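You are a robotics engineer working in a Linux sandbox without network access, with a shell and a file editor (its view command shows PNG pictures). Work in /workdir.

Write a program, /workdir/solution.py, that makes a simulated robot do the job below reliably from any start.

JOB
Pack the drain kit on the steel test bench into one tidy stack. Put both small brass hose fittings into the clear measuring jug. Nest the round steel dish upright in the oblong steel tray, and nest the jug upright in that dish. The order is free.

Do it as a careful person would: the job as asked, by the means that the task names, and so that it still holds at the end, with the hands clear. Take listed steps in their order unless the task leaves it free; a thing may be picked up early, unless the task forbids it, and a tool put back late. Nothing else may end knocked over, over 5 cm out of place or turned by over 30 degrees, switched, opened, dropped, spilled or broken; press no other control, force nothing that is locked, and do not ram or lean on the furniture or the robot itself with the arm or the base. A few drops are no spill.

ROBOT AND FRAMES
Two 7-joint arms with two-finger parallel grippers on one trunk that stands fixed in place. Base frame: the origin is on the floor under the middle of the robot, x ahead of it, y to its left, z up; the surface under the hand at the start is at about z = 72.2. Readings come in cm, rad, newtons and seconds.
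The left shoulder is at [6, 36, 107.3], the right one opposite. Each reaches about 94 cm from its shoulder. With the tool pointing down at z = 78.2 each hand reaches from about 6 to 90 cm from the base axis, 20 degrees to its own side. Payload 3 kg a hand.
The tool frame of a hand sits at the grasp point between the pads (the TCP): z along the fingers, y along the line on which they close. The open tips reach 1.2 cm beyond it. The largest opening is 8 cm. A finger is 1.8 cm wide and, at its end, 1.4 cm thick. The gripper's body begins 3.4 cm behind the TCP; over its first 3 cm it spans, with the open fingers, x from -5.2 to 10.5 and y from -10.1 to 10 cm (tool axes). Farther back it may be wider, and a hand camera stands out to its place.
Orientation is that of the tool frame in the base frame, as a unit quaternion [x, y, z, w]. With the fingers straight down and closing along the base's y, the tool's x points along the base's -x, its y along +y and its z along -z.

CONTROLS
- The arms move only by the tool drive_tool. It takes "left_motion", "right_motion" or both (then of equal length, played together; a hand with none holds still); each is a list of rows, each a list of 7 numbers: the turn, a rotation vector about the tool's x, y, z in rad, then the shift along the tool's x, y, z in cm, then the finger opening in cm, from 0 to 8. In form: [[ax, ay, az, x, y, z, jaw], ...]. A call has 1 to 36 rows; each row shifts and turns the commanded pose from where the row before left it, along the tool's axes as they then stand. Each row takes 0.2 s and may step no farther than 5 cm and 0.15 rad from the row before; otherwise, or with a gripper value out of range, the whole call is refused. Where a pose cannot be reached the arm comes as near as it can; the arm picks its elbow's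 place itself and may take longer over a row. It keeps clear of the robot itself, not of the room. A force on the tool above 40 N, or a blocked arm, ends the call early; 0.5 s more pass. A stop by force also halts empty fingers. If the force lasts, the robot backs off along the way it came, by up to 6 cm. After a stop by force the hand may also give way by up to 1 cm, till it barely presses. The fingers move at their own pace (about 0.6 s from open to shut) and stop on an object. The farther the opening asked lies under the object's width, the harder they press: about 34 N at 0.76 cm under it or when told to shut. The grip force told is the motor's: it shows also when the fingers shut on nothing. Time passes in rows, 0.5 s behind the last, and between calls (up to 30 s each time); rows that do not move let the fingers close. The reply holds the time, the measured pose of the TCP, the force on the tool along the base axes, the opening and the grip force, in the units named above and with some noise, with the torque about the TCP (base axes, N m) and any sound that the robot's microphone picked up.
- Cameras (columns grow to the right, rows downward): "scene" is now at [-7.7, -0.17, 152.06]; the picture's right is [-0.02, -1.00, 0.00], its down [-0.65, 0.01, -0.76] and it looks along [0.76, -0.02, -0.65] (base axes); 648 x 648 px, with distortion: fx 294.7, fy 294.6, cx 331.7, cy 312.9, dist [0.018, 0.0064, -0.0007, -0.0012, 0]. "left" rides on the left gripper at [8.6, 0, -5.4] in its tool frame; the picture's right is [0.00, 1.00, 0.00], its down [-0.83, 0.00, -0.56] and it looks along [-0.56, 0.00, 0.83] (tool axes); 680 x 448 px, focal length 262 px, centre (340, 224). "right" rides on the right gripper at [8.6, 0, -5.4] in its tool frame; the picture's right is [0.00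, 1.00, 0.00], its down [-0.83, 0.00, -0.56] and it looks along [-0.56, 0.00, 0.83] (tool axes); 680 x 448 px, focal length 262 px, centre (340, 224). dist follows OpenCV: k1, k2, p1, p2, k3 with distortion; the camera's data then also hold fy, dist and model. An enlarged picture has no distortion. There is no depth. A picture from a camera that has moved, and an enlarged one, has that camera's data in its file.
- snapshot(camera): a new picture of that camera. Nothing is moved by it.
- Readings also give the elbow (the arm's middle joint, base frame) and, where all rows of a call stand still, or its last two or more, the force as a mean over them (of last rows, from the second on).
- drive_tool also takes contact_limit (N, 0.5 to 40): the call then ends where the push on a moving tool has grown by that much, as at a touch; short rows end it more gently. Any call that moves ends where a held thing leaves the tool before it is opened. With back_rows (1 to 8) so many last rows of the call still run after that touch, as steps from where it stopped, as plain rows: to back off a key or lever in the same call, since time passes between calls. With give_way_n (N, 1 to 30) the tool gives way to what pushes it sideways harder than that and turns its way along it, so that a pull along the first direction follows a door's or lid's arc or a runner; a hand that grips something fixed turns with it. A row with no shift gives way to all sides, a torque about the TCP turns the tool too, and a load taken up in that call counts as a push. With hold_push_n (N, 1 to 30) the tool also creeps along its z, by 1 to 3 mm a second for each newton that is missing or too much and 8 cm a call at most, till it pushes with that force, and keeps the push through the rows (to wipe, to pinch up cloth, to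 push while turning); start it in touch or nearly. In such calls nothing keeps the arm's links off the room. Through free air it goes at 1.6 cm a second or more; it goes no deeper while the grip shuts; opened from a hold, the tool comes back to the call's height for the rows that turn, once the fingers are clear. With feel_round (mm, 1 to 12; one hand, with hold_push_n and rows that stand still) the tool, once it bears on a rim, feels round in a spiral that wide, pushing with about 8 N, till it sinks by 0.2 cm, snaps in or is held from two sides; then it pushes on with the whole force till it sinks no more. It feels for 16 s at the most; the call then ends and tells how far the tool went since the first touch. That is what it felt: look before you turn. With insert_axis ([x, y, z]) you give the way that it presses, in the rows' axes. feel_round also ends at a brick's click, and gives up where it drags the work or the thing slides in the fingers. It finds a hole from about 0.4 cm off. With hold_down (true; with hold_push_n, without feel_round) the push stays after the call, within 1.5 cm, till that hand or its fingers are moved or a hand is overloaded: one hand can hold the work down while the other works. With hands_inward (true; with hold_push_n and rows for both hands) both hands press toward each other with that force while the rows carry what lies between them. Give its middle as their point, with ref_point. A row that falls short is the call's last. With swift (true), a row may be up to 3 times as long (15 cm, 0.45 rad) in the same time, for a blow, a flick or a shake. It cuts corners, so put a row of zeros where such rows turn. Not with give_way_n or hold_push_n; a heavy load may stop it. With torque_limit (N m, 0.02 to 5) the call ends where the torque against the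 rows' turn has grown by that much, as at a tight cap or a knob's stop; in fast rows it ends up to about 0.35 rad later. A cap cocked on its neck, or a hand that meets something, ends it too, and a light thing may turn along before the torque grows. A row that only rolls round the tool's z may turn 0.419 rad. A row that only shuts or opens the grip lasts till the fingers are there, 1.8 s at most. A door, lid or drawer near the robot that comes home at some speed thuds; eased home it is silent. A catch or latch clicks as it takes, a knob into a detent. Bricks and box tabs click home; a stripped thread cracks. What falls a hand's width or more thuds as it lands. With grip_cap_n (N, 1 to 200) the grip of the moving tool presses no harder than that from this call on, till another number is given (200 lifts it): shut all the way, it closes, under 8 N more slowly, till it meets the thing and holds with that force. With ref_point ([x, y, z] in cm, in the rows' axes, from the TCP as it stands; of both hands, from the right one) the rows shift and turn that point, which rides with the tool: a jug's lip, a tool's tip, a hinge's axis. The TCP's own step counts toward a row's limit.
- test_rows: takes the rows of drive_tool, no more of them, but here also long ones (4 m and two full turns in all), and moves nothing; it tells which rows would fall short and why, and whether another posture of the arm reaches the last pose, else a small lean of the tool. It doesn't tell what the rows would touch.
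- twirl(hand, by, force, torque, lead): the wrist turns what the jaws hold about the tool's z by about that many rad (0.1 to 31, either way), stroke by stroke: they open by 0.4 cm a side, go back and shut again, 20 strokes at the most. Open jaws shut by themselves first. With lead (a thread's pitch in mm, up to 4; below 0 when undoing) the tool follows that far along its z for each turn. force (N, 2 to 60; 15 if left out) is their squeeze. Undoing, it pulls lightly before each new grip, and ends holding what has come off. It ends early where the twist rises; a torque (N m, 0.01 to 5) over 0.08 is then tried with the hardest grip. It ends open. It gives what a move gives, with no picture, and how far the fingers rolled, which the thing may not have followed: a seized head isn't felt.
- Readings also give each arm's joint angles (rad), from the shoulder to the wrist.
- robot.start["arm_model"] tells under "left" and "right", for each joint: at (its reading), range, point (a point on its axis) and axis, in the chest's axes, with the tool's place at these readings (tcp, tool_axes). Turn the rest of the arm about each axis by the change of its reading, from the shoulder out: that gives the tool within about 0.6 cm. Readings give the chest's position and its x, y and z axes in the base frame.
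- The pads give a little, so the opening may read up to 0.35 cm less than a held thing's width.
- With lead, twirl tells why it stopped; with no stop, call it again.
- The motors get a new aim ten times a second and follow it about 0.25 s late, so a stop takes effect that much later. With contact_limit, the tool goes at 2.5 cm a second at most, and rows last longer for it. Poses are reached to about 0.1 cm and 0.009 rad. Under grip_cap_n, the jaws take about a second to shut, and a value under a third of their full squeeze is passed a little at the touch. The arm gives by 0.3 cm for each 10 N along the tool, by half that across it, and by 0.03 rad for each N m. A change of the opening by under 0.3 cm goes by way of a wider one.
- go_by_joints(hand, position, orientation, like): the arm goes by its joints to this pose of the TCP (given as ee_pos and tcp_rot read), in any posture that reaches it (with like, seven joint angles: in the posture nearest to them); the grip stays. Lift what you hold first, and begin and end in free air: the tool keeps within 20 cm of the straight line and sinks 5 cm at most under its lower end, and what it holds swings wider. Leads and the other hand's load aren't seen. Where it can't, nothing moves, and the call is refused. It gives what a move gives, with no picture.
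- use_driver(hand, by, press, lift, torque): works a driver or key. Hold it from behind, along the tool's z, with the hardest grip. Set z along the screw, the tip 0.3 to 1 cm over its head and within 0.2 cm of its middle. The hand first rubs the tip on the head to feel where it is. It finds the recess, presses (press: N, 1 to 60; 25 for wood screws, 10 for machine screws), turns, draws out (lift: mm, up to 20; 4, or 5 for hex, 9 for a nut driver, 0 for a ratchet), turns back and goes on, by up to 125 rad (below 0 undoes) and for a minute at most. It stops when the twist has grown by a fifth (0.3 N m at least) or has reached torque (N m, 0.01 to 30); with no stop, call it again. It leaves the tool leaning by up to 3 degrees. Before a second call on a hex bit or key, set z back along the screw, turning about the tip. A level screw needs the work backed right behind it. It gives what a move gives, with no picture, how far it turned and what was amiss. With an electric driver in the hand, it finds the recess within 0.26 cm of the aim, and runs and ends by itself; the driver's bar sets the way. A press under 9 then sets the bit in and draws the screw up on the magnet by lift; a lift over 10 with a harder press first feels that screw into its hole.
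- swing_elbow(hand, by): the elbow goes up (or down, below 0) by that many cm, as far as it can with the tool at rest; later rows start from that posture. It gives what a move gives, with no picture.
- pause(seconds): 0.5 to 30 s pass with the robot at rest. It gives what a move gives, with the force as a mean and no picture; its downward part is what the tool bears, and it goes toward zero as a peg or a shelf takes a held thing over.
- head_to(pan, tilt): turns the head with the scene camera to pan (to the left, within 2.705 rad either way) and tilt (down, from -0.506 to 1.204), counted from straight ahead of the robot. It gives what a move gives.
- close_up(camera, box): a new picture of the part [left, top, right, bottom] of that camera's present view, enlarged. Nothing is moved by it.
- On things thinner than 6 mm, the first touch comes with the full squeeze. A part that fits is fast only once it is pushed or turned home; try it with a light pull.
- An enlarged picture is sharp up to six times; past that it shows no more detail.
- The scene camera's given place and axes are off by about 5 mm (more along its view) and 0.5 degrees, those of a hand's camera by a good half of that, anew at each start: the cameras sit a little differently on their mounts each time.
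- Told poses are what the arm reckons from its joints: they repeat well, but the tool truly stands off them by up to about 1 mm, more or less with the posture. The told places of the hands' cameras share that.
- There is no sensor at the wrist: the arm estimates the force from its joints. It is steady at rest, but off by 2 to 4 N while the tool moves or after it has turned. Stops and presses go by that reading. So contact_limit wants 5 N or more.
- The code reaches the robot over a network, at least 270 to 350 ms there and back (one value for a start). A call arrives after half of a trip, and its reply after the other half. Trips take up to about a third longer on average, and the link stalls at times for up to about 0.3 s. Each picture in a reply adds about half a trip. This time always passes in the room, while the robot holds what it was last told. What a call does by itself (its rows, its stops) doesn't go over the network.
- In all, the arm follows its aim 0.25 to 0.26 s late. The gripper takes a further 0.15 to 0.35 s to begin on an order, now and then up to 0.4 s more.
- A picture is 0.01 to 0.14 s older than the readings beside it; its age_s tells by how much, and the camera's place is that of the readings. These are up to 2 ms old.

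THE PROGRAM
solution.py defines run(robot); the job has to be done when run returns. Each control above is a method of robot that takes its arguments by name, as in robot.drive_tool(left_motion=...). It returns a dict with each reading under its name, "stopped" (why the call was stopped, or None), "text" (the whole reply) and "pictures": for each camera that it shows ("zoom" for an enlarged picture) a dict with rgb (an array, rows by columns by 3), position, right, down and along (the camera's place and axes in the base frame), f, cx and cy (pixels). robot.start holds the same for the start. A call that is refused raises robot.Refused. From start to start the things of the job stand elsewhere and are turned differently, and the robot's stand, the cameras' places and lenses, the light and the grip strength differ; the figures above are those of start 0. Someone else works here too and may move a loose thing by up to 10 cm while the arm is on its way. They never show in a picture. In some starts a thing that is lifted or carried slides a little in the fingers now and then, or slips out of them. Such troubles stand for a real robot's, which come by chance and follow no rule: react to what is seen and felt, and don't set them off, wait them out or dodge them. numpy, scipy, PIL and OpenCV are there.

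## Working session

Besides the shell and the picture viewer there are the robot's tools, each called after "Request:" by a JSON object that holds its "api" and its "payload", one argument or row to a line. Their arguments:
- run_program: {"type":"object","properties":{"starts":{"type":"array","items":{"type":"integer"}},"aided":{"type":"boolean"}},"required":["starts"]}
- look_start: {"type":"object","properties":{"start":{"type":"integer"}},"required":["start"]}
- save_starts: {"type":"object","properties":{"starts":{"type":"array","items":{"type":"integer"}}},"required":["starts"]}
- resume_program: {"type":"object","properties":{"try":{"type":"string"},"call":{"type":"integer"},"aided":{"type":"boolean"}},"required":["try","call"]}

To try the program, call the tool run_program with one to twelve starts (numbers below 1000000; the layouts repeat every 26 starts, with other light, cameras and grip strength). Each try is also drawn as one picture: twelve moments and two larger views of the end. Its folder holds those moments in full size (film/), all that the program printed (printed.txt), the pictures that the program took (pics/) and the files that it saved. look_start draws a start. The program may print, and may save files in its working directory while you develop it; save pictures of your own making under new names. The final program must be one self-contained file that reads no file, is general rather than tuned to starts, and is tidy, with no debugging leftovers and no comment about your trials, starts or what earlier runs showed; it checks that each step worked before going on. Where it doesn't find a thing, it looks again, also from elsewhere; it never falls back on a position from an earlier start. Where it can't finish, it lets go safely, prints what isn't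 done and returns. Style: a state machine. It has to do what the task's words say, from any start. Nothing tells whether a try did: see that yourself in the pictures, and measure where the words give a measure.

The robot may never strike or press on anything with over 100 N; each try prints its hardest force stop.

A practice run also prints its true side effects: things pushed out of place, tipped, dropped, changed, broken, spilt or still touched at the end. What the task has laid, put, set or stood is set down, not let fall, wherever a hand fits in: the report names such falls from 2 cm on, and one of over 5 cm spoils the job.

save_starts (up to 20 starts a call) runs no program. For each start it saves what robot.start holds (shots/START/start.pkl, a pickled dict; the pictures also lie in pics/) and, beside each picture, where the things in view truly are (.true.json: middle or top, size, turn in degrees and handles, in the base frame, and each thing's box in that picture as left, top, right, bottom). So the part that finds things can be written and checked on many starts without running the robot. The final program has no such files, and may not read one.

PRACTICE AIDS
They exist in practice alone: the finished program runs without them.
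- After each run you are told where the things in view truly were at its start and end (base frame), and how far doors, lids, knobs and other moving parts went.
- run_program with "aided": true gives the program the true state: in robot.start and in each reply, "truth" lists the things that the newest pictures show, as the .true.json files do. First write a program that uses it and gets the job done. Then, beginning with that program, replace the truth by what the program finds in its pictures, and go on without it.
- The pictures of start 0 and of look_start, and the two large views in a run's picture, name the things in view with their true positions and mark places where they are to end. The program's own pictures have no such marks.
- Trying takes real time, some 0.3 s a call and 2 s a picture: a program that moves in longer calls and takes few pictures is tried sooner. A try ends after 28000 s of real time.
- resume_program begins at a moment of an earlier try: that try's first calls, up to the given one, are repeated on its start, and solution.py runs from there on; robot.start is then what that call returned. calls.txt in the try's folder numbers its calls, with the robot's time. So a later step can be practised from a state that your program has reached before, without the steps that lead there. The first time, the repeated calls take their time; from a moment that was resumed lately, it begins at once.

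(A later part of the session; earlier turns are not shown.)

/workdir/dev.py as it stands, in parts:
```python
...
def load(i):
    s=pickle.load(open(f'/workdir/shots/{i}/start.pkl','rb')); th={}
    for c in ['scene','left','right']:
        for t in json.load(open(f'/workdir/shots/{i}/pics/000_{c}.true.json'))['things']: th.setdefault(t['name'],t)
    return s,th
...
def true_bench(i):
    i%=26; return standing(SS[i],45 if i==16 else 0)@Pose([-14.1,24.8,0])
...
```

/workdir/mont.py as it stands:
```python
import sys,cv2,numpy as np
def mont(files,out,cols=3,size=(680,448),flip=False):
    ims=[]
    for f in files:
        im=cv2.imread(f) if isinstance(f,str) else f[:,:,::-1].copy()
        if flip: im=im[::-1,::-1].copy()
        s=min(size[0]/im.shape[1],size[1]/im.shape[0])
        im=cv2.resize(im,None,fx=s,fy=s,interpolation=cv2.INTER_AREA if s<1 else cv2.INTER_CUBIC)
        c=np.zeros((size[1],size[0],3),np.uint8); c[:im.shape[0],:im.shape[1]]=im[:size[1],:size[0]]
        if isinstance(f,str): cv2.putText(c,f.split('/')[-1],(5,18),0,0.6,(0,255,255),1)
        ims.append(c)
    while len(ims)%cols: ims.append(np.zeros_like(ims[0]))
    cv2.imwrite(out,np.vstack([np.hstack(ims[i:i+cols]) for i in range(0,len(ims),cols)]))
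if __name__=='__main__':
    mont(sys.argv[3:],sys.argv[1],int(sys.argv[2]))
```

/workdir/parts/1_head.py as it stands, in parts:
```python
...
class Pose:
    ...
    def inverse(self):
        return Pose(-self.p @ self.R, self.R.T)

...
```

```bash
cd /workdir && cat parts/5_arm.py dev.py; cat solution.py
```

```text
# ---------------------------------------------------------------- the robot

class Mishap(Exception):
    """A step did not go as planned."""


def finger_boxes(jaw):
    right = np.array([[[-0.9, 0, -1.0], [0.9, 1.5, 1.2]], [[-0.9, 0, -3.6], [0.9, 2.6, -1.0]]]) + [0, jaw / 2, 0]
    return np.concatenate([right, np.sort(right * [1, -1, 1], axis=1)])


def hand_boxes(jaw):
    """The hand as boxes in the tool frame, each by its low and its high corner."""
    return np.concatenate([finger_boxes(jaw), [[[-2.4, -10.2, -7], [2.4, 10.2, -3.5]],
                                               [[-3.1, -10.2, -11], [3.1, 10.2, -7]],
                                               [[-5.2, -1.7, -8.1], [0, 1.7, -4.3]],
                                               [[0, -1.6, -9], [10.4, 1.6, -4.8]],
                                               [[-4.5, -4.5, -30], [4.5, 4.5, -11]],
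                                               [[-4, 0, -15.5], [4, 9, -11]]]])


class Chain:
    """The joints of one arm."""

    def __init__(self, start, side):
        model = start["arm_model"][side]
        chest = Pose(start["chest position"], np.transpose(start["chest axes"]))
        self.rest, self.limits = np.array(model["at"]), np.array(model["range"])
        self.points, self.axes = chest @ model["point"], model["axis"] @ chest.R.T
        self.tool = chest @ Pose(model["tcp"], np.transpose(model["tool_axes"]))
        self.shoulder = self.points[0]

    def forward(self, angles):
        """For rows of joint angles: the joints' places and axes, and the tool's place and orientation."""
        p, R = np.zeros((len(angles), 3)), np.tile(np.eye(3), (len(angles), 1, 1))
        places, axes = [], []
        for point, axis, change in zip(self.points, self.axes, (angles - self.rest).T):
            places.append(p + R @ point)
            axes.append(R @ axis)
            R = Rotation.from_rotvec(axes[-1] * change[:, None]).as_matrix() @ R
            p = places[-1] - R @ point
        return np.stack(places, axis=1), np.stack(axes, axis=1), p + R @ self.tool.p, R @ self.tool.R

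    def solve(self, poses):
        """Elbow-up joint angles for each pose, and the strain of that posture (infinite where out of reach)."""
        places, frames = np.array([pose.p for pose in poses]), np.array([pose.R for pose in poses])
        low, high = self.limits.T
        middle = (low + high) / 2
        angles = np.tile([0, 0.3, 0, 1.7, 0, 1.0, middle[6]], (len(poses), 1))
        angles[:, 0] = np.radians(heading((places - self.shoulder).T)) * np.sign(self.axes[0, 2])
        for rounds_left in range(40, 0, -1):
            joints, axes, p, R = self.forward(angles)
            miss = np.hstack([places - p, 30 * Rotation.from_matrix(frames @ R.transpose(0, 2, 1)).as_rotvec()])
            effect = np.concatenate([np.cross(axes, p[:, None] - joints), 30 * axes], axis=2).transpose(0, 2, 1)
            untwist = -(angles * [0, 0, 0.5, 0, 0.15, 0, 0] * (rounds_left > 6))[..., None]
            pull = np.linalg.solve(effect @ effect.transpose(0, 2, 1) + 10 * np.eye(6), miss[..., None] - effect @ untwist)
            step = (untwist + effect.transpose(0, 2, 1) @ pull)[..., 0]
            angles = angles + step / np.maximum(1, length(step)[:, None] / 0.5)
            angles[:, 6] = middle[6] + np.radians(wrap(np.degrees(angles[:, 6] - middle[6])))
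            angles[:, :6] = np.clip(angles[:, :6], low[:6], high[:6])
        spare = np.minimum(np.minimum(angles - low, high - angles).min(axis=1), angles[:, 3] - 0.5)
        strain = (np.maximum(0, 0.6 - spare) / 0.3) ** 2 + angles[:, 2] ** 2 + 0.3 * angles[:, 4] ** 2
        return angles, np.where((length(miss) < 0.1) & (spare > 0.1), strain, np.inf)

    def bearing(self, pose):
        """The tool's yaw, counted on through the range that the wrist can turn without winding back."""
        outward = heading(pose.p - self.shoulder)
        middle = -np.degrees(self.limits[6].mean()) * np.sign(self.axes[0, 2])
        return outward + middle + wrap(Pose(R=pose.R @ pointing(0)).yaw - outward - middle)


class Link:
    """Passes calls on to the robot and keeps the latest readings."""

    def __init__(self, robot):
        self.robot, self.readings = robot, dict(robot.start)

    def call(self, control, **arguments):
        try:
            reply = getattr(self.robot, control)(**arguments)
        except self.robot.Refused as refusal:
            raise Mishap(f"{control} was refused: {refusal}") from refusal
        self.readings.update(reply)
        return reply


class Arm:
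    STEP, TURN, ROWS = 4.5, 0.13, 36

    def __init__(self, link, side):
        self.link, self.side = link, side
        self.chain = Chain(link.readings, side)
        self.jaw = 8.0
        self.home = Pose([30, 47 * np.sign(self.chain.shoulder[1]), 112], pointing(0))

    def reading(self, name):
        return np.array(self.link.readings[f"{self.side}_{name}"], float)

    @property
    def pose(self):
        return Pose(self.reading("ee_pos"), Rotation.from_quat(self.reading("tcp_rot")).as_matrix())

    @property
    def gap(self):
        return float(self.reading("finger_gap"))

    def solids(self):
        """The arm as it stands, as convex solids."""
        joints = self.chain.forward(self.reading("joint angles")[None])[0][0]
        ball = np.vstack([ring(7.5 * np.cos(a), 7.5 * np.sin(a), 8) for a in (-1.1, -0.4, 0.4, 1.1)])
        return ([self.pose @ corners(box) for box in hand_boxes(self.gap)]
                + [np.vstack([a + ball, b + ball]) for a, b in zip(joints[1:], joints[2:])])

    def drive(self, rows, **options):
        for first in range(0, len(rows), self.ROWS):
            motion = {f"{self.side}_motion": np.array(rows[first:first + self.ROWS], float).tolist()}
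            stopped = self.link.call("drive_tool", **motion, **options)["stopped"]
            if stopped:
                raise Mishap(f"the {self.side} arm stopped: {stopped}")

    def move(self, *waypoints, step=STEP, **options):
        """Straight from one pose to the next, by at most step cm in a row."""
        rows, here = [], self.pose
        for goal in waypoints:
            spin = here.R.T @ here.rotvec_to(goal)
            count = int(max(length(goal.p - here.p) / step, length(spin) / min(self.TURN, 0.05 * step))) + 1
            rows += [[*spin / count, *(goal.p - here.p) / count @ here.blend(goal, k / count).R, self.jaw]
                     for k in range(count)]
            here = goal
        self.drive(rows, **options)
        if length(self.pose.p - here.p) > 0.8 or length(self.pose.rotvec_to(here)) > 0.07:
            raise Mishap(f"the {self.side} arm fell short")

    def swing(self, goal):
        """Through free air by the joints, into the elbow-up posture."""
        self.link.call("go_by_joints", hand=self.side, position=goal.p.tolist(),
                       orientation=Rotation.from_matrix(goal.R).as_quat().tolist(),
                       like=self.chain.solve([goal])[0][0].tolist())

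    def set_jaw(self, opening):
        self.jaw = opening
        self.drive([[0, 0, 0, 0, 0, 0, opening]])
import glob,json,pickle,sys,time
src=''.join(open(f).read() for f in sorted(glob.glob('/workdir/parts/[0-9]*.py')))
exec(compile(src,'sol','exec'),globals())
from mont import mont
def load(i):
    s=pickle.load(open(f'/workdir/shots/{i}/start.pkl','rb')); th={}
    for c in ['scene','left','right']:
        for t in json.load(open(f'/workdir/shots/{i}/pics/000_{c}.true.json'))['things']: th.setdefault(t['name'],t)
    return s,th
def pic(f):
    if f.endswith('.pkl'): return pickle.load(open(f,'rb'))['pic']
    p=json.load(open(f[:-4]+'.json')); p['rgb']=cv2.imread(f)[:,:,::-1].copy(); return p
def over(view,items,s=2,flip=True,gain=1.3):
    im=cv2.resize(np.clip(view.rgb*gain*(0.6+0.4*view.usable[...,None]),0,255).astype(np.uint8),None,fx=s,fy=s,interpolation=cv2.INTER_CUBIC)
    cols=[(255,0,0),(0,255,0),(0,128,255),(255,255,0),(255,0,255),(0,255,255)]
    for i,(sh,po) in enumerate(items):
        P=po@sh.edges(po.inverse()@view.eye)[:,:3] if isinstance(sh,Shape) else po@sh
        for u,v in view.project(P):
            if abs(u)<5000 and abs(v)<5000: cv2.circle(im,(int(round((u+.5)*s-.5)),int(round((v+.5)*s-.5))),1,cols[i%6],-1)
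    return im[::-1,::-1].copy() if flip else im
def save(im,f='v/a.png'): cv2.imwrite(f,im[:,:,::-1])
def true_poses(th):
    o={}
    t=th.get('drip tray'); 
    if t: o['tray']=standing(t['top'],t['yaw'])
    t=th.get('steel parts dish')
    if t: o['dish']=standing(t['centre'],t['yaw'],t['centre'][2]-74.3)
    t=th.get('jug')
    if t: o['jug']=standing(t['top'],t['yaw'],t['top'][2]-72.6)
    return o
np.set_printoptions(precision=2,suppress=True,linewidth=200)
SS=[(65,-58.8),(70,-58.8),(70,-38.8),(40,-58.8),(70,-53.8),(60,-38.8),(60,-58.8),(65,-53.8),(60,-58.8),(65,-48.8),(65,-48.8),(65,-53.8),(65,-48.8),(65,-53.8),(70,-53.8),(70,-58.8),(80.5,11.5),(60,-53.8),(65,-58.8),(65,-58.8),(70,-58.8),(60,-48.8),(70,-53.8),(50,-48.8),(70,-53.8),(65,-48.8)]
def true_bench(i):
    i%=26; return standing(SS[i],45 if i==16 else 0)@Pose([-14.1,24.8,0])
class FakeLink:
    def __init__(s,r): s.readings=r
def masked(p,r,cam):
    arms=[Arm(FakeLink(r),h) for h in('left','right')]
    sol=[]
    for a in arms: sol+= [a.pose@corners(b) for b in finger_boxes(a.gap)] if a.side==cam else a.solids()
    return View(p).without(*sol)
def survey(i):
    d=pickle.load(open(glob.glob(f'/workdir/runs/0[12][019]_start{i}/survey.pkl')[0],'rb')); s,th=load(i)
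    V={k:masked(x['pic'],x['r'],k) for k,x in d.items()}
    for c in('left','right','scene'): V['0'+c]=masked(s['pictures'][c],s,c)
    return V,th
"""Pack the drain kit: both brass fittings into the jug, the dish into the tray, the jug into the dish.

Lengths are in cm and angles in degrees unless a name says otherwise; places are in the base frame.
"""
import copy
import itertools
from dataclasses import dataclass

import cv2
import numpy as np
from scipy import fft, ndimage
from scipy.spatial.transform import Rotation

BENCH_Z = 72.2
UP = np.array([0.0, 0.0, 1.0])


# ---------------------------------------------------------------- geometry

def turn(axis, degrees):
    return Rotation.from_euler(axis, degrees, degrees=True).as_matrix()


def heading(vector):
    return np.degrees(np.arctan2(vector[1], vector[0]))


def toward(degrees):
    return turn("z", degrees)[:, 0]


def wrap(degrees):
    return (degrees + 180) % 360 - 180


def length(vectors):
    return np.linalg.norm(vectors, axis=-1)


def ring(radius, z, count=72):
    angles = np.linspace(0, 2 * np.pi, count, endpoint=False)
    return np.stack([radius * np.cos(angles), radius * np.sin(angles), z + 0 * angles], axis=1)


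def polyline(corners, spacing):
    """Evenly spaced points along the straight pieces between corners."""
    corners = np.asarray(corners, float)
    run = np.concatenate([[0], np.cumsum(length(np.diff(corners, axis=0)))])
    at = np.linspace(0, run[-1], max(2, int(run[-1] / spacing) + 1))
    return np.stack([np.interp(at, run, column) for column in corners.T], axis=1)


def lattice(*axes):
    return np.array(list(itertools.product(*axes)), float)


class Pose:
    """A place p and an orientation R; pose @ other chains poses or moves points."""

    def __init__(self, p=(0, 0, 0), R=np.eye(3)):
        self.p, self.R = np.array(p, float), np.array(R, float)

    def __matmul__(self, other):
        if isinstance(other, Pose):
            return Pose(self.p + self.R @ other.p, self.R @ other.R)
        return self.p + np.asarray(other, float) @ self.R.T

    def inverse(self):
        return Pose(-self.p @ self.R, self.R.T)

    def shifted(self, by):
        return Pose(self.p + by, self.R)

    def turned(self, rotvec):
        return Pose(self.p, Rotation.from_rotvec(rotvec).as_matrix() @ self.R)

    def backed(self, distance):
        """The pose drawn back along its own z."""
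        return self.shifted(-distance * self.R[:, 2])

    def rotvec_to(self, other):
        return Rotation.from_matrix(other.R @ self.R.T).as_rotvec()

    def blend(self, other, share):
        return self.turned(share * self.rotvec_to(other)).shifted(share * (other.p - self.p))

    def levelled(self):
        axis = np.cross(self.R[:, 2], UP)
        return self.turned(axis * np.radians(self.tilt) / max(length(axis), 1e-9))

    @property
    def yaw(self):
        return heading(self.levelled().R[:, 0])

    @property
    def tilt(self):
        return np.degrees(np.arccos(np.clip(self.R[2, 2], -1, 1)))


def standing(xy, yaw=0.0, height=0.0):
    return Pose([xy[0], xy[1], BENCH_Z + height], turn("z", yaw))


# ---------------------------------------------------------------- pictures

class View:
    """One picture with its camera model and a mask of the pixels that may be used."""

    def __init__(self, picture):
        self.rgb = np.asarray(picture["rgb"], np.float32)
        self.grey = self.rgb.mean(axis=2)
        self.eye = np.array(picture["position"], float)
        self.axes = np.array([picture["right"], picture["down"], picture["along"]], float)
        self.focal = np.array([picture["f"], picture.get("fy", picture["f"])], float)
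        self.centre = np.array([picture["cx"], picture["cy"]], float) - 0.5
        self.dist = picture.get("dist")
        self.usable = np.ones(self.grey.shape, np.float32)
        self.grain = max(0.5, float(np.median(np.abs(np.diff(self.grey, axis=1)))))

    def depth(self, points):
        return (points - self.eye) @ self.axes[2]

    def project(self, points):
        local = (points - self.eye) @ self.axes.T
        xy = np.clip(local[..., :2] / np.maximum(local[..., 2:], 1e-3), -20, 20)
        if self.dist is not None:
            k1, k2, p1, p2, k3 = self.dist
            xy = np.clip(xy, -2, 2)
            x, y = xy[..., 0], xy[..., 1]
            r2 = x * x + y * y
            gain = 1 + k1 * r2 + k2 * r2 ** 2 + k3 * r2 ** 3
            xy = np.stack([x * gain + 2 * p1 * x * y + p2 * (r2 + 2 * x * x),
                           y * gain + p1 * (r2 + 2 * y * y) + 2 * p2 * x * y], axis=-1)
        return self.centre + self.focal * xy

    @staticmethod
    def sample(image, pixels, border=cv2.BORDER_REPLICATE):
        pixels = pixels.astype(np.float32)
        return cv2.remap(image, pixels.reshape(len(pixels), -1, 2), None, cv2.INTER_LINEAR,
                         borderMode=border).reshape(pixels.shape[:-1] + image.shape[2:])

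    def shows(self, pixels):
        return self.sample(self.usable, pixels, cv2.BORDER_CONSTANT) > 0.99

    def without(self, *solids):
        """This view with the outlines of some convex solids, given by their corners, masked out."""
        view = copy.copy(self)
        view.usable = self.usable.copy()
        for corners in solids:
            ahead = corners[self.depth(corners) > 0.5]
            if len(ahead) > 2:
                hull = cv2.convexHull(np.round(self.project(ahead)).astype(np.int32))
< truncated lines 343-492 >
...]
    scale = view.focal[0] / view.depth(points)
    step = np.maximum(reach * scale / 10, 0.5)[:, None, None, None]
    stride = np.clip(0.1 * scale, 0.7, 2.5)[:, None, None, None]
    patch = view.sample(view.grey, pixels[:, None, None]
                        + np.arange(-20, 21)[:, None, None] * step * normal[:, None, None]
                        + np.arange(-3, 4)[:, None] * stride * along[:, None, None])
    slope = ndimage.gaussian_filter1d(patch.mean(axis=2), 1.3, axis=1, order=1)
    power = ndimage.gaussian_filter1d(slope ** 2, 1.6, axis=1)
    noise = (0.2 * view.grain) ** 2
    strength = power / (power + 2 * ndimage.gaussian_filter1d(power, 7, axis=1) + 3 * noise)
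    index = np.arange(10, 31)
    peak = index[np.argmax((strength * power ** 0.1)[:, index] * np.exp(-((index - 20) / 14) ** 2), axis=1)]
    before, at, after = (power[np.arange(len(peak)), peak + k] for k in (-1, 0, 1))
    shift = np.clip(0.5 * (after - before) / np.maximum(2 * at - before - after, 1e-9), -1, 1)
    offset = (peak - 20 + shift) * step[:, 0, 0, 0]
    return points, normal, offset, strength[np.arange(len(peak)), peak], scale


ON_BENCH = (3, 3, 0.25, 0.3, 0.3, 20)
LOOSE = (3, 3, 3, 15, 15, 20)


@dataclass
class Match:
    pose: Pose
    share: float
    seen: float


def fit(shape, guess, views, spread=ON_BENCH, reaches=(1.2, 0.8, 0.5, 0.3, 0.2)):
    """Pulls a shape's edges on to the pictures' edges; spread is the doubt in x, y, z and the turns about them."""
    pose = guess
    doubt = np.concatenate([spread[:3], np.radians(spread[3:])])
    for reach in np.repeat(reaches, 2):
        rows, misses, trust = [], [], []
        for points, normal, offset, strength, scale, view in (
                (*found, view) for view in views if (found := probe(shape, pose, view, reach))):
            pull = np.stack([((view.project(points + 0.01 * axis) - view.project(points)) * normal).sum(axis=1)
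                             for axis in np.eye(3)], axis=1) / 0.01
            unit = np.maximum(0.35 * reach * scale, 1.0)
            rows.append(np.hstack([pull, np.cross(points - pose.p, pull)]) / unit[:, None])
            misses.append(offset / unit)
            trust.append(np.clip(strength / 0.4, 0, 1) ** 2)
        if not rows:
            return Match(guess, 0.0, 0.0)
        rows, misses, trust = np.vstack(rows), np.concatenate(misses), np.concatenate(trust)
        drift = np.concatenate([pose.p - guess.p, guess.rotvec_to(pose)])
        change, weight = np.zeros(6), trust
        for _ in range(4):
            change = np.linalg.solve(0.3 * rows.T @ (rows * weight[:, None]) + np.diag(doubt ** -2),
                                     0.3 * rows.T @ (misses * weight) - drift / doubt ** 2)
            weight = trust / (1 + (misses - rows @ change) ** 2) ** 2
        pose = pose.shifted(change[:3]).turned(change[3:])
    total = len(shape.edges(pose.inverse() @ views[0].eye))
    return Match(pose, float(weight.mean()), len(weight) / total)


def tones(views, points):
    """How light each point looks, on a log scale: one row for each view, NaN where it does not show."""
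    pixels = [view.project(points) for view in views]
    return np.array([np.where(view.shows(at), np.log(view.sample(view.grey, at) + 10), np.nan)
                     for view, at in zip(views, pixels)])


def find_bench(views):
    """The bench by its outline; the dark body of the motor settles which outline, and where along its length."""
    motor = BENCH.motor @ np.vstack([lattice(range(6, 28, 3), (-7, -3.5, 0, 3.5, 7), [7.5]),
                                     lattice((8, 12, 16), (11, 13, 15), (0, 5))])
    bare = np.vstack([lattice(range(4, 50, 6), (-70, -62, -54, 35, 45, 55, 65), [0]),
                      lattice((2, 5), range(-48, 32, 6), [0])])
    slides = np.arange(-45, 45, 1.5)[:, None, None] * np.array([0, 1, 0])
    matches = []
    for guess in search(BENCH, views, Chart(standing((0, 0)), (-20, -140), (160, 160), 1.0), 6, 1.0):
        light, dark = tones(views, guess @ (bare + slides)), tones(views, guess @ (motor + slides))
        darker = np.ma.median(np.ma.masked_invalid(light), axis=2).filled(np.nan)[..., None] - dark
        darkness = np.nan_to_num(np.clip(darker, 0, 0.5)).mean(axis=(0, 2))
        guess = guess @ Pose(slides[darkness.argmax(), 0])
        match = fit(BENCH, guess, views, (3, 4, 0.1, 0.1, 0.1, 3), (4, 3, 2, 1.2))
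        matches.append((darkness.max() * match.share * match.seen, match, darkness.max()))
    return matches




# ---------------------------------------------------------------- the robot

class Mishap(Exception):
    """A step did not go as planned."""


def pointing(yaw, pitch=0.0, roll=0.0):
    """Tool axes: fingers down, camera behind them as seen along yaw; pitch leans the tips ahead, roll to the left."""
    return turn("z", yaw) @ turn("y", -pitch) @ turn("x", roll) @ np.diag([-1.0, 1.0, -1.0])


def finger_boxes(jaw):
    right = np.array([[[-0.9, 0, -1.0], [0.9, 1.5, 1.2]], [[-0.9, 0, -3.6], [0.9, 2.6, -1.0]]]) + [0, jaw / 2, 0]
    return np.concatenate([right, np.sort(right * [1, -1, 1], axis=1)])


def hand_boxes(jaw):
    """The hand as boxes in the tool frame, each by its low and its high corner."""
    return np.concatenate([finger_boxes(jaw), [[[-2.4, -10.2, -7], [2.4, 10.2, -3.5]],
                                               [[-3.1, -10.2, -11], [3.1, 10.2, -7]],
                                               [[-5.2, -1.7, -8.1], [0, 1.7, -4.3]],
                                               [[0, -1.6, -9], [10.4, 1.6, -4.8]],
                                               [[-4.5, -4.5, -30], [4.5, 4.5, -11]],
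                                               [[-4, 0, -15.5], [4, 9, -11]]]])


def corners(box):
    return lattice(*np.transpose(box))


def filled(box, spacing):
    return lattice(*(np.linspace(low, high, int(np.ceil((high - low) / spacing)) + 1) for low, high in zip(*box)))


class Chain:
    """The joints of one arm."""

    def __init__(self, start, side):
        model = start["arm_model"][side]
        chest = Pose(start["chest position"], np.transpose(start["chest axes"]))
        self.rest, self.limits = np.array(model["at"]), np.array(model["range"])
        self.points, self.axes = chest @ model["point"], model["axis"] @ chest.R.T
        self.tool = chest @ Pose(model["tcp"], np.transpose(model["tool_axes"]))
        self.shoulder = self.points[0]

    def forward(self, angles):
        """For rows of joint angles: the joints' places and axes, and the tool's place and orientation."""
        p, R = np.zeros((len(angles), 3)), np.tile(np.eye(3), (len(angles), 1, 1))
        places, axes = [], []
        for point, axis, change in zip(self.points, self.axes, (angles - self.rest).T):
            places.append(p + R @ point)
            axes.append(R @ axis)
            R = Rotation.from_rotvec(axes[-1] * change[:, None]).as_matrix() @ R
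            p = places[-1] - R @ point
        return np.stack(places, axis=1), np.stack(axes, axis=1), p + R @ self.tool.p, R @ self.tool.R

    def solve(self, poses):
        """Elbow-up joint angles for each pose, and the strain of that posture (infinite where out of reach)."""
        places, frames = np.array([pose.p for pose in poses]), np.array([pose.R for pose in poses])
        low, high = self.limits.T
        middle = (low + high) / 2
        angles = np.tile([0, 0.3, 0, 1.7, 0, 1.0, middle[6]], (len(poses), 1))
        angles[:, 0] = np.radians(heading((places - self.shoulder).T)) * np.sign(self.axes[0, 2])
        for rounds_left in range(40, 0, -1):
            joints, axes, p, R = self.forward(angles)
            miss = np.hstack([places - p, 30 * Rotation.from_matrix(frames @ R.transpose(0, 2, 1)).as_rotvec()])
            effect = np.concatenate([np.cross(axes, p[:, None] - joints), 30 * axes], axis=2).transpose(0, 2, 1)
            untwist = -(angles * [0, 0, 0.5, 0, 0.15, 0, 0] * (rounds_left > 6))[..., None]
            pull = np.linalg.solve(effect @ effect.transpose(0, 2, 1) + 10 * np.eye(6), miss[..., None] - effect @ untwist)
            step = (untwist + effect.transpose(0, 2, 1) @ pull)[..., 0]
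            angles = angles + step / np.maximum(1, length(step)[:, None] / 0.5)
            angles[:, 6] = middle[6] + np.radians(wrap(np.degrees(angles[:, 6] - middle[6])))
            angles[:, :6] = np.clip(angles[:, :6], low[:6], high[:6])
        spare = np.minimum(np.minimum(angles - low, high - angles).min(axis=1), angles[:, 3] - 0.5)
        strain = (np.maximum(0, 0.6 - spare) / 0.3) ** 2 + angles[:, 2] ** 2 + 0.3 * angles[:, 4] ** 2
        return angles, np.where((length(miss) < 0.1) & (spare > 0.1), strain, np.inf)

    def bearing(self, pose):
        """The tool's yaw, counted on through the range that the wrist can turn without winding back."""
        outward = heading(pose.p - self.shoulder)
        middle = -np.degrees(self.limits[6].mean()) * np.sign(self.axes[0, 2])
        return outward + middle + wrap(Pose(R=pose.R @ pointing(0)).yaw - outward - middle)


class Link:
    """Passes calls on to the robot and keeps the latest readings."""

    def __init__(self, robot):
        self.robot, self.readings = robot, dict(robot.start)

    def call(self, control, **arguments):
        try:
            reply = getattr(self.robot, control)(**arguments)
        except self.robot.Refused as refusal:
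            raise Mishap(f"{control} was refused: {refusal}") from refusal
        self.readings.update(reply)
        return reply


class Arm:
    STEP, TURN, ROWS = 4.5, 0.13, 36

    def __init__(self, link, side):
        self.link, self.side = link, side
        self.chain = Chain(link.readings, side)
        self.jaw = 8.0
        self.home = Pose([30, 47 * np.sign(self.chain.shoulder[1]), 112], pointing(0))

    def reading(self, name):
        return np.array(self.link.readings[f"{self.side}_{name}"], float)

    @property
    def pose(self):
        return Pose(self.reading("ee_pos"), Rotation.from_quat(self.reading("tcp_rot")).as_matrix())

    @property
    def gap(self):
        return float(self.reading("finger_gap"))

    def solids(self):
        """The arm as it stands, as convex solids."""
        joints = self.chain.forward(self.reading("joint angles")[None])[0][0]
        ball = np.vstack([ring(7.5 * np.cos(a), 7.5 * np.sin(a), 8) for a in (-1.1, -0.4, 0.4, 1.1)])
        return ([self.pose @ corners(box) for box in hand_boxes(self.gap)]
                + [np.vstack([a + ball, b + ball]) for a, b in zip(joints[1:], joints[2:])])

    def drive(self, rows, **options):
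        for first in range(0, len(rows), self.ROWS):
            motion = {f"{self.side}_motion": np.array(rows[first:first + self.ROWS], float).tolist()}
            stopped = self.link.call("drive_tool", **motion, **options)["stopped"]
            if stopped:
                raise Mishap(f"the {self.side} arm stopped: {stopped}")

    def move(self, *waypoints, step=STEP, **options):
        """Straight from one pose to the next, by at most step cm in a row."""
        rows, here = [], self.pose
        for goal in waypoints:
            spin = here.R.T @ here.rotvec_to(goal)
            count = int(max(length(goal.p - here.p) / step, length(spin) / min(self.TURN, 0.05 * step))) + 1
            rows += [[*spin / count, *(goal.p - here.p) / count @ here.blend(goal, k / count).R, self.jaw]
                     for k in range(count)]
            here = goal
        self.drive(rows, **options)
        if length(self.pose.p - here.p) > 0.8 or length(self.pose.rotvec_to(here)) > 0.07:
            raise Mishap(f"the {self.side} arm fell short")

    def swing(self, goal):
        """Through free air by the joints, into the elbow-up posture."""
        self.link.call("go_by_joints", hand=self.side, position=goal.p.tolist(),
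                       orientation=Rotation.from_matrix(goal.R).as_quat().tolist(),
                       like=self.chain.solve([goal])[0][0].tolist())

    def set_jaw(self, opening):
        self.jaw = opening
        self.drive([[0, 0, 0, 0, 0, 0, opening]])

BEN={(107.46, 6.41, 222.93): (51.3, -34.4, 0), (111.72, -26.03, 222.51): (56.3, -34.4, 0), (122.44, 15.74, 229.44): (56.3, -14.4, 0), (97.92, 18.83, 228.52): (26.3, -34.4, 0), (111.52, -10.06, 231.08): (56.3, -29.4, 0), (123.34, 20.08, 235.41): (46.3, -14.4, 0), (100.32, 10.64, 229.64): (46.3, -34.4, 0), (104.11, 0.7, 229.52): (51.3, -29.4, 0), (103.22, -14.92, 230.1): (46.3, -34.4, 0), (108.93, 23.37, 223.42): (51.3, -24.4, 0), (116.92, 7.5, 218.93): (51.3, -24.4, 0), (104.24, 3.38, 219.04): (51.3, -29.4, 0), (110.45, 18.05, 218.95): (51.3, -24.4, 0), (104.67, 11.11, 227.56): (51.3, -29.4, 0), (94.06, -18.26, 223.37): (56.3, -29.4, 0), (96.73, 10.14, 221.69): (56.3, -34.4, 0), (80.15, 54.55, 228.74): (53.6, 19.1, 45), (116.85, 24.42, 223.08): (46.3, -29.4, 0), (114.55, -4.36, 230.24): (51.3, -34.4, 0), (112.82, 6.24, 228.16): (51.3, -34.4, 0), (94.91, 8.01, 219.81): (56.3, -34.4, 0), (104.8, 23.35, 225.46): (46.3, -24.4, 0), (101.3, 10.45, 226.79): (56.3, -29.4, 0), (112.22, 6.39, 220.99): (36.3, -24.4, 0), (120.27, -4.22, 228.11): (56.3, -29.4, 0), (97.54, 20.64, 219.44): (51.3, -24.4, 0), (107.22, 8.08, 229.27): (51.3, -34.4, 0), (114.15, -25.68, 225.91): (56.3, -34.4, 0), (126.39, 17.63, 229.61): (56.3, -14.4, 0), (111.55, 15.5, 226.83): (26.3, -34.4, 0), (115.9, -10.01, 231.16): (56.3, -29.4, 0), (115.36, 25.36, 225.2): (46.3, -14.4, 0), (121.67, 8.51, 225.67): (46.3, -34.4, 0), (114.54, 3.85, 234.17): (51.3, -29.4, 0), (103.67, -18.22, 221.73): (46.3, -34.4, 0), (124.67, 15.82, 229.63): (51.3, -24.4, 0), (122.12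, 4.84, 222.79): (51.3, -24.4, 0), (109.32, 4.31, 222.67): (51.3, -29.4, 0), (111.0, 13.24, 233.3): (51.3, -24.4, 0), (111.54, 15.55, 224.56): (51.3, -29.4, 0), (119.71, 22.02, 227.41): (56.3, -29.4, 0), (106.49, 16.38, 219.04): (56.3, -34.4, 0), (75.01, 51.68, 230.1): (53.6, 19.1, 45), (109.08, 18.0, 219.63): (46.3, -29.4, 0), (116.6, 5.95, 224.42): (51.3, -34.4, 0), (103.28, 11.29, 226.07): (51.3, -34.4, 0)}

def run(robot):
    link=Link(robot); arms=[Arm(link,s) for s in('left','right')]
    out={}
    def snap(cam,name,**kw):
        r=link.call('close_up',camera=cam,**kw) if kw else link.call('snapshot',camera=cam)
        p=r['pictures']['zoom' if kw else cam]
        out[name]={'pic':p,'r':{k:v for k,v in link.readings.items() if k not in('pictures',)}}
        return View(p)
    for a in arms: a.swing(a.home)
    v=snap('scene','scene')
    b=BEN[min(BEN,key=lambda k:length(np.array(k)-robot.start['left_ee_pos']-np.array(robot.start['right_ee_pos'])))]
    b=standing(b[:2],b[2])
    px=v.project(b@lattice((0,45),(-35,76),(0,12)))
    lo,hi=np.clip(px.min(0),0,647),np.clip(px.max(0),0,647)
    snap('scene','zoom',box=[int(x) for x in(*lo,*hi)])
    for a,y in zip(arms,(45,-3)):
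        g=b@Pose([4,y,38],pointing(0,0))
        a.swing(g)
        snap(a.side,a.side)
    import pickle; pickle.dump(out,open('survey.pkl','wb'))
```

View /workdir/start0/pics/000_scene.png

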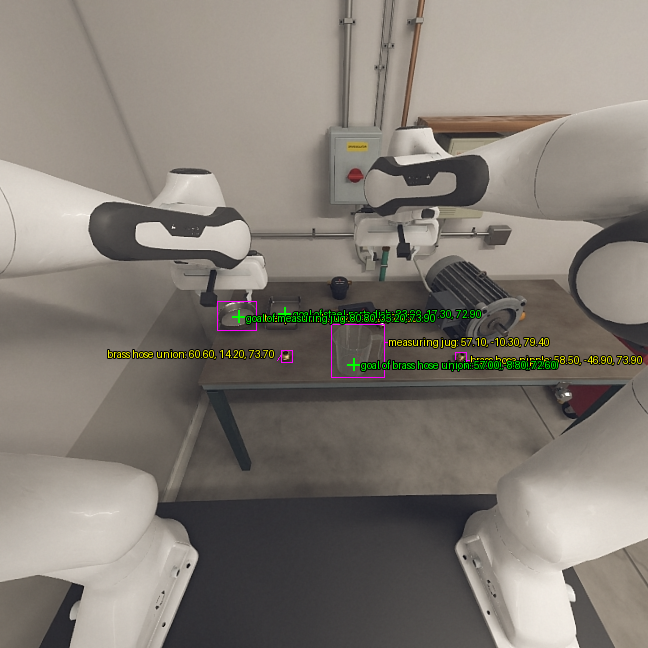

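```bash
cd /workdir && cat t7.py t8.py t9.py; cat shots/0/pics/000_scene.true.json | head -c 3000; echo; python -c "
from dev import *
for i in range(26):
    s,th=load(i); b=true_bench(i).inverse()
    print(i, true_bench(i).p[:2], {k[:9]:(tuple(np.round((b@(v.get('centre') or v.get('top')))[:2]).astype(int).tolist())) for k,v in th.items()})
"
```

```text
from dev import *
for i in range(26):
    V,th=survey(i); tb=true_bench(i); T=true_poses(th); views=[V[k].without(*[tb@h for h in BENCH.motor_parts]) for k in('left','right')]
    ch=Chart(tb,(-8,-84),(65,84),0.4); o=[]; t=time.time()
    for n,sh in(('tray',TRAY),('dish',DISH),('jug',JUG)):
        ms=[max((fit(sh,g,[v]) for v in views),key=lambda m:m.share*min(1,m.seen/0.8)) for g in search(sh,views,ch,4)]
        sc=[m.share*min(1,m.seen/0.8) for m in ms]
        ok=[length(m.pose.p-T[n].p)<1.5 for m in ms]
        k=ok.index(True) if any(ok) else -1
        bad=max([m for m,x in zip(sc,ok) if not x]+[0])
        e=ms[k].pose.p-T[n].p; dy=wrap((ms[k].pose.yaw-T[n].yaw)*(2 if n=='tray' else 1))/(2 if n=='tray' else 1) if n!='dish' else 0
        o.append(f"{n}#{k} {e[0]:5.2f} {e[1]:5.2f} {dy:5.1f} s{sc[k]:.2f}/{bad:.2f} |")
    print(i,*o,round(time.time()-t,1))
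from dev import *
rows=[]
for i in range(26):
    V,th=survey(i); tb=true_bench(i)
    tr={n[-6:]:np.array(th[n]['centre'])[:2] for n in('brass hose nipple','brass hose union')}
    ch=Chart(tb,(-2,-76),(57,78),0.15); best={}; oth=[]
    for k in('left','right'):
        for P,w in brass_spots(V[k],ch,tb):
            name=min(tr,key=lambda t:length(tr[t]-P[:2])); e=length(tr[name]-P[:2])
            if e<2.5: best.setdefault(name,[]).append((round(float(w),1),round(float(e),1)))
            elif w>2.0: oth.append((k[0],*[int(x) for x in (tb.inverse()@P)[:2]],round(float(w),1)))
    print(i,best,oth)
from dev import *
ims=[]
for i in (1,3,5,14,16,20,23,24):
    V,th=survey(i); tb=true_bench(i)
    P=find_clutter([V[k].without(*[tb@h for h in BENCH.motor_parts]) for k in('left','right','0scene')],tb); q=tb.inverse()@P
    H=np.zeros((60,152)); np.maximum.at(H,(np.round(q[:,0]).astype(int),np.round(q[:,1]+76).astype(int)),q[:,2])
    ims.append(cv2.resize(cv2.applyColorMap((H*25).astype(np.uint8),cv2.COLORMAP_TURBO)[::-1,::-1,::-1],None,fx=5,fy=5,interpolation=0)); print(len(P))
mont(ims,'v/a.png',2,(765,305))
{"time_s": 0.0, "things": [{"name": "brass hose nipple", "centre": [58.5, -46.9, 73.9], "size": [3.5, 3.0, 3.5], "yaw": -159.0, "tilt": 0, "foot_top_z": [72.2, 75.7], "box": [455, 352, 466, 363]}, {"name": "jug", "top": [57.0, -8.8, 72.6], "size": [7.2, 7.2], "yaw": -86.0}, {"name": "brass hose union", "centre": [60.6, 14.2, 73.7], "size": [3.9, 3.4, 3.0], "yaw": 102.0, "tilt": 0, "foot_top_z": [72.2, 75.2], "box": [281, 350, 292, 362]}, {"name": "steel parts dish", "centre": [80.8, 35.2, 74.3], "size": [15.0, 14.6, 4.2], "yaw": 6.0, "tilt": 0, "foot_top_z": [72.2, 76.4], "box": [217, 301, 256, 330]}, {"name": "drip tray", "top": [83.9, 17.3, 72.6], "size": [12.4, 17.4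], "yaw": 89.0}, {"name": "measuring jug", "centre": [57.1, -10.3, 79.4], "size": [17.3, 12.0, 14.5], "yaw": -86.0, "tilt": 0, "foot_top_z": [72.2, 86.7], "handles": [[57.7, -18.3, 80.2]], "box": [331, 324, 384, 377]}, {"name": "parts dish", "top": [80.8, 35.2, 73.6], "size": [9.4, 9.4], "yaw": 6.0}]}
0 [ 50.9 -34. ] {'brass hos': (10, 48), 'jug': (6, 25), 'steel par': (30, 69), 'drip tray': (33, 51), 'measuring': (6, 24), 'parts dis': (30, 69)}
1 [ 55.9 -34. ] {'brass hos': (9, 29), 'jug': (11, 8), 'steel par': (26, 47), 'drip tray': (24, 26), 'measuring': (11, 7), 'parts dis': (26, 47), 'motor sha': (12, -25)}
2 [ 55.9 -14. ] {'brass hos': (7, 29), 'jug': (11, 7), 'steel par': (11, 46), 'drip tray': (36, 36), 'measuring': (10, 7), 'parts dis': (11, 46), 'motor sha': (12, -25)}
3 [ 25.9 -34. ] {'brass hos': (8, 41), 'jug': (8, 23), 'steel par': (11, 68), 'drip tray': (33, 69), 'measuring': (7, 22), 'parts dis': (11, 68), 'steel dri': (33, 69), 'black spr': (29, 27)}
4 [ 55.9 -29. ] {'brass hos': (6, 24), 'jug': (6, 2), 'steel par': (31, 56), 'drip tray': (35, 32), 'measuring': (6, 3), 'parts dis': (31, 56), 'motor sha': (12, -25)}
5 [ 45.9 -14. ] {'brass hos': (5, 29), 'jug': (11, 10), 'steel par': (35, 53), 'drip tray': (20, 28), 'measuring': (11, 8), 'parts dis': (35, 53), 'speed dia': (52, -26), 'stop key ': (52, -27), 'motor sha': (12, -25), 'drive iso': (53, 23)}
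6 [ 45.9 -34. ] {'brass hos': (6, 49), 'jug': (6, 23), 'steel par': (12, 65), 'drip tray': (36, 50), 'measuring': (6, 22), 'parts dis': (12, 65)}
7 [ 50.9 -29. ] {'brass hos': (9, 34), 'jug': (8, 16), 'steel par': (24, 62), 'drip tray': (28, 34), 'measuring': (8, 18), 'parts dis': (24, 62)}
8 [ 45.9 -34. ] {'brass hos': (21, 28), 'jug': (6, 14), 'steel par': (6, 42), 'drip tray': (38, 34), 'measuring': (6, 13), 'parts dis': (6, 42), 'motor sha': (12, -25)}
9 [ 50.9 -24. ] {'brass hos': (9, 44), 'jug': (6, 23), 'steel par': (8, 66), 'drip tray': (33, 52), 'measuring': (8, 22), 'parts dis': (8, 66), 'drive iso': (53, 23)}
10 [ 50.9 -24. ] {'brass hos': (12, 33), 'jug': (9, 13), 'steel par': (14, 66), 'drip tray': (32, 38), 'measuring': (9, 15), 'parts dis': (14, 66), 'motor sha': (12, -25), 'black spr': (29, 7)}
11 [ 50.9 -29. ] {'brass hos': (23, 45), 'jug': (6, 12), 'steel par': (6, 54), 'drip tray': (37, 45), 'measuring': (7, 13), 'parts dis': (6, 54)}
12 [ 50.9 -24. ] {'brass hos': (22, 37), 'jug': (8, 21), 'steel par': (26, 64), 'drip tray': (34, 41), 'measuring': (8, 20), 'parts dis': (26, 64)}
13 [ 50.9 -29. ] {'brass hos': (10, 51), 'jug': (10, 18), 'steel par': (35, 69), 'drip tray': (11, 63), 'measuring': (10, 19), 'parts dis': (35, 69), 'motor sha': (12, -25)}
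14 [ 55.9 -29. ] {'brass hos': (14, 54), 'jug': (7, 18), 'steel par': (11, 68), 'drip tray': (32, 54), 'measuring': (8, 17), 'parts dis': (11, 68), 'motor sha': (12, -25)}
15 [ 55.9 -34. ] {'brass hos': (14, 46), 'jug': (11, 31), 'steel par': (34, 68), 'drip tray': (29, 51), 'measuring': (11, 30), 'parts dis': (34, 68)}
16 [52.99 19.07] {'brass hos': (7, 35), 'jug': (8, 17), 'steel par': (20, 59), 'drip tray': (23, 39), 'measuring': (8, 16), 'steel dri': (23, 39), 'black spr': (26, 10), 'black fil': (43, 16)}
17 [ 45.9 -29. ] {'brass hos': (7, 50), 'jug': (7, 25), 'steel par': (9, 68), 'drip tray': (36, 55), 'measuring': (8, 24), 'parts dis': (9, 68), 'black spr': (29, 27)}
18 [ 50.9 -34. ] {'brass hos': (10, 41), 'jug': (11, 26), 'steel par': (13, 55), 'drip tray': (35, 60), 'measuring': (11, 24), 'parts dis': (13, 55)}
19 [ 50.9 -34. ] {'brass hos': (12, 46), 'jug': (11, 27), 'steel par': (8, 66), 'drip tray': (34, 54), 'measuring': (9, 27), 'parts dis': (8, 66), 'drive iso': (53, 23)}
20 [ 55.9 -34. ] {'brass hos': (11, 48), 'jug': (7, 20), 'steel par': (30, 66), 'drip tray': (29, 46), 'measuring': (9, 21), 'parts dis': (30, 66)}
21 [ 45.9 -24. ] {'brass hos': (5, 46), 'jug': (10, 19), 'steel par': (9, 60), 'drip tray': (36, 51), 'measuring': (10, 21), 'parts dis': (9, 60), 'drive iso': (53, 23)}
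22 [ 55.9 -29. ] {'brass hos': (7, 56), 'jug': (8, 27), 'steel par': (26, 67), 'drip tray': (24, 49), 'measuring': (8, 29), 'parts dis': (26, 67)}
23 [ 35.9 -24. ] {'brass hos': (12, 31), 'jug': (10, 9), 'steel par': (18, 62), 'drip tray': (36, 39), 'measuring': (10, 10), 'parts dis': (18, 62), 'black spr': (29, 7), 'motor sha': (12, -25), 'drive iso': (53, 23), 'black fil': (46, 12), 'steel dri': (36, 39)}
24 [ 55.9 -29. ] {'brass hos': (17, 33), 'jug': (5, 0), 'steel par': (21, 66), 'drip tray': (35, 34), 'measuring': (5, 1), 'parts dis': (21, 66), 'motor sha': (12, -25)}
25 [ 50.9 -24. ] {'brass hos': (5, 44), 'jug': (6, 22), 'steel par': (30, 64), 'drip tray': (31, 40), 'measuring': (5, 20), 'parts dis': (30, 64)}
```

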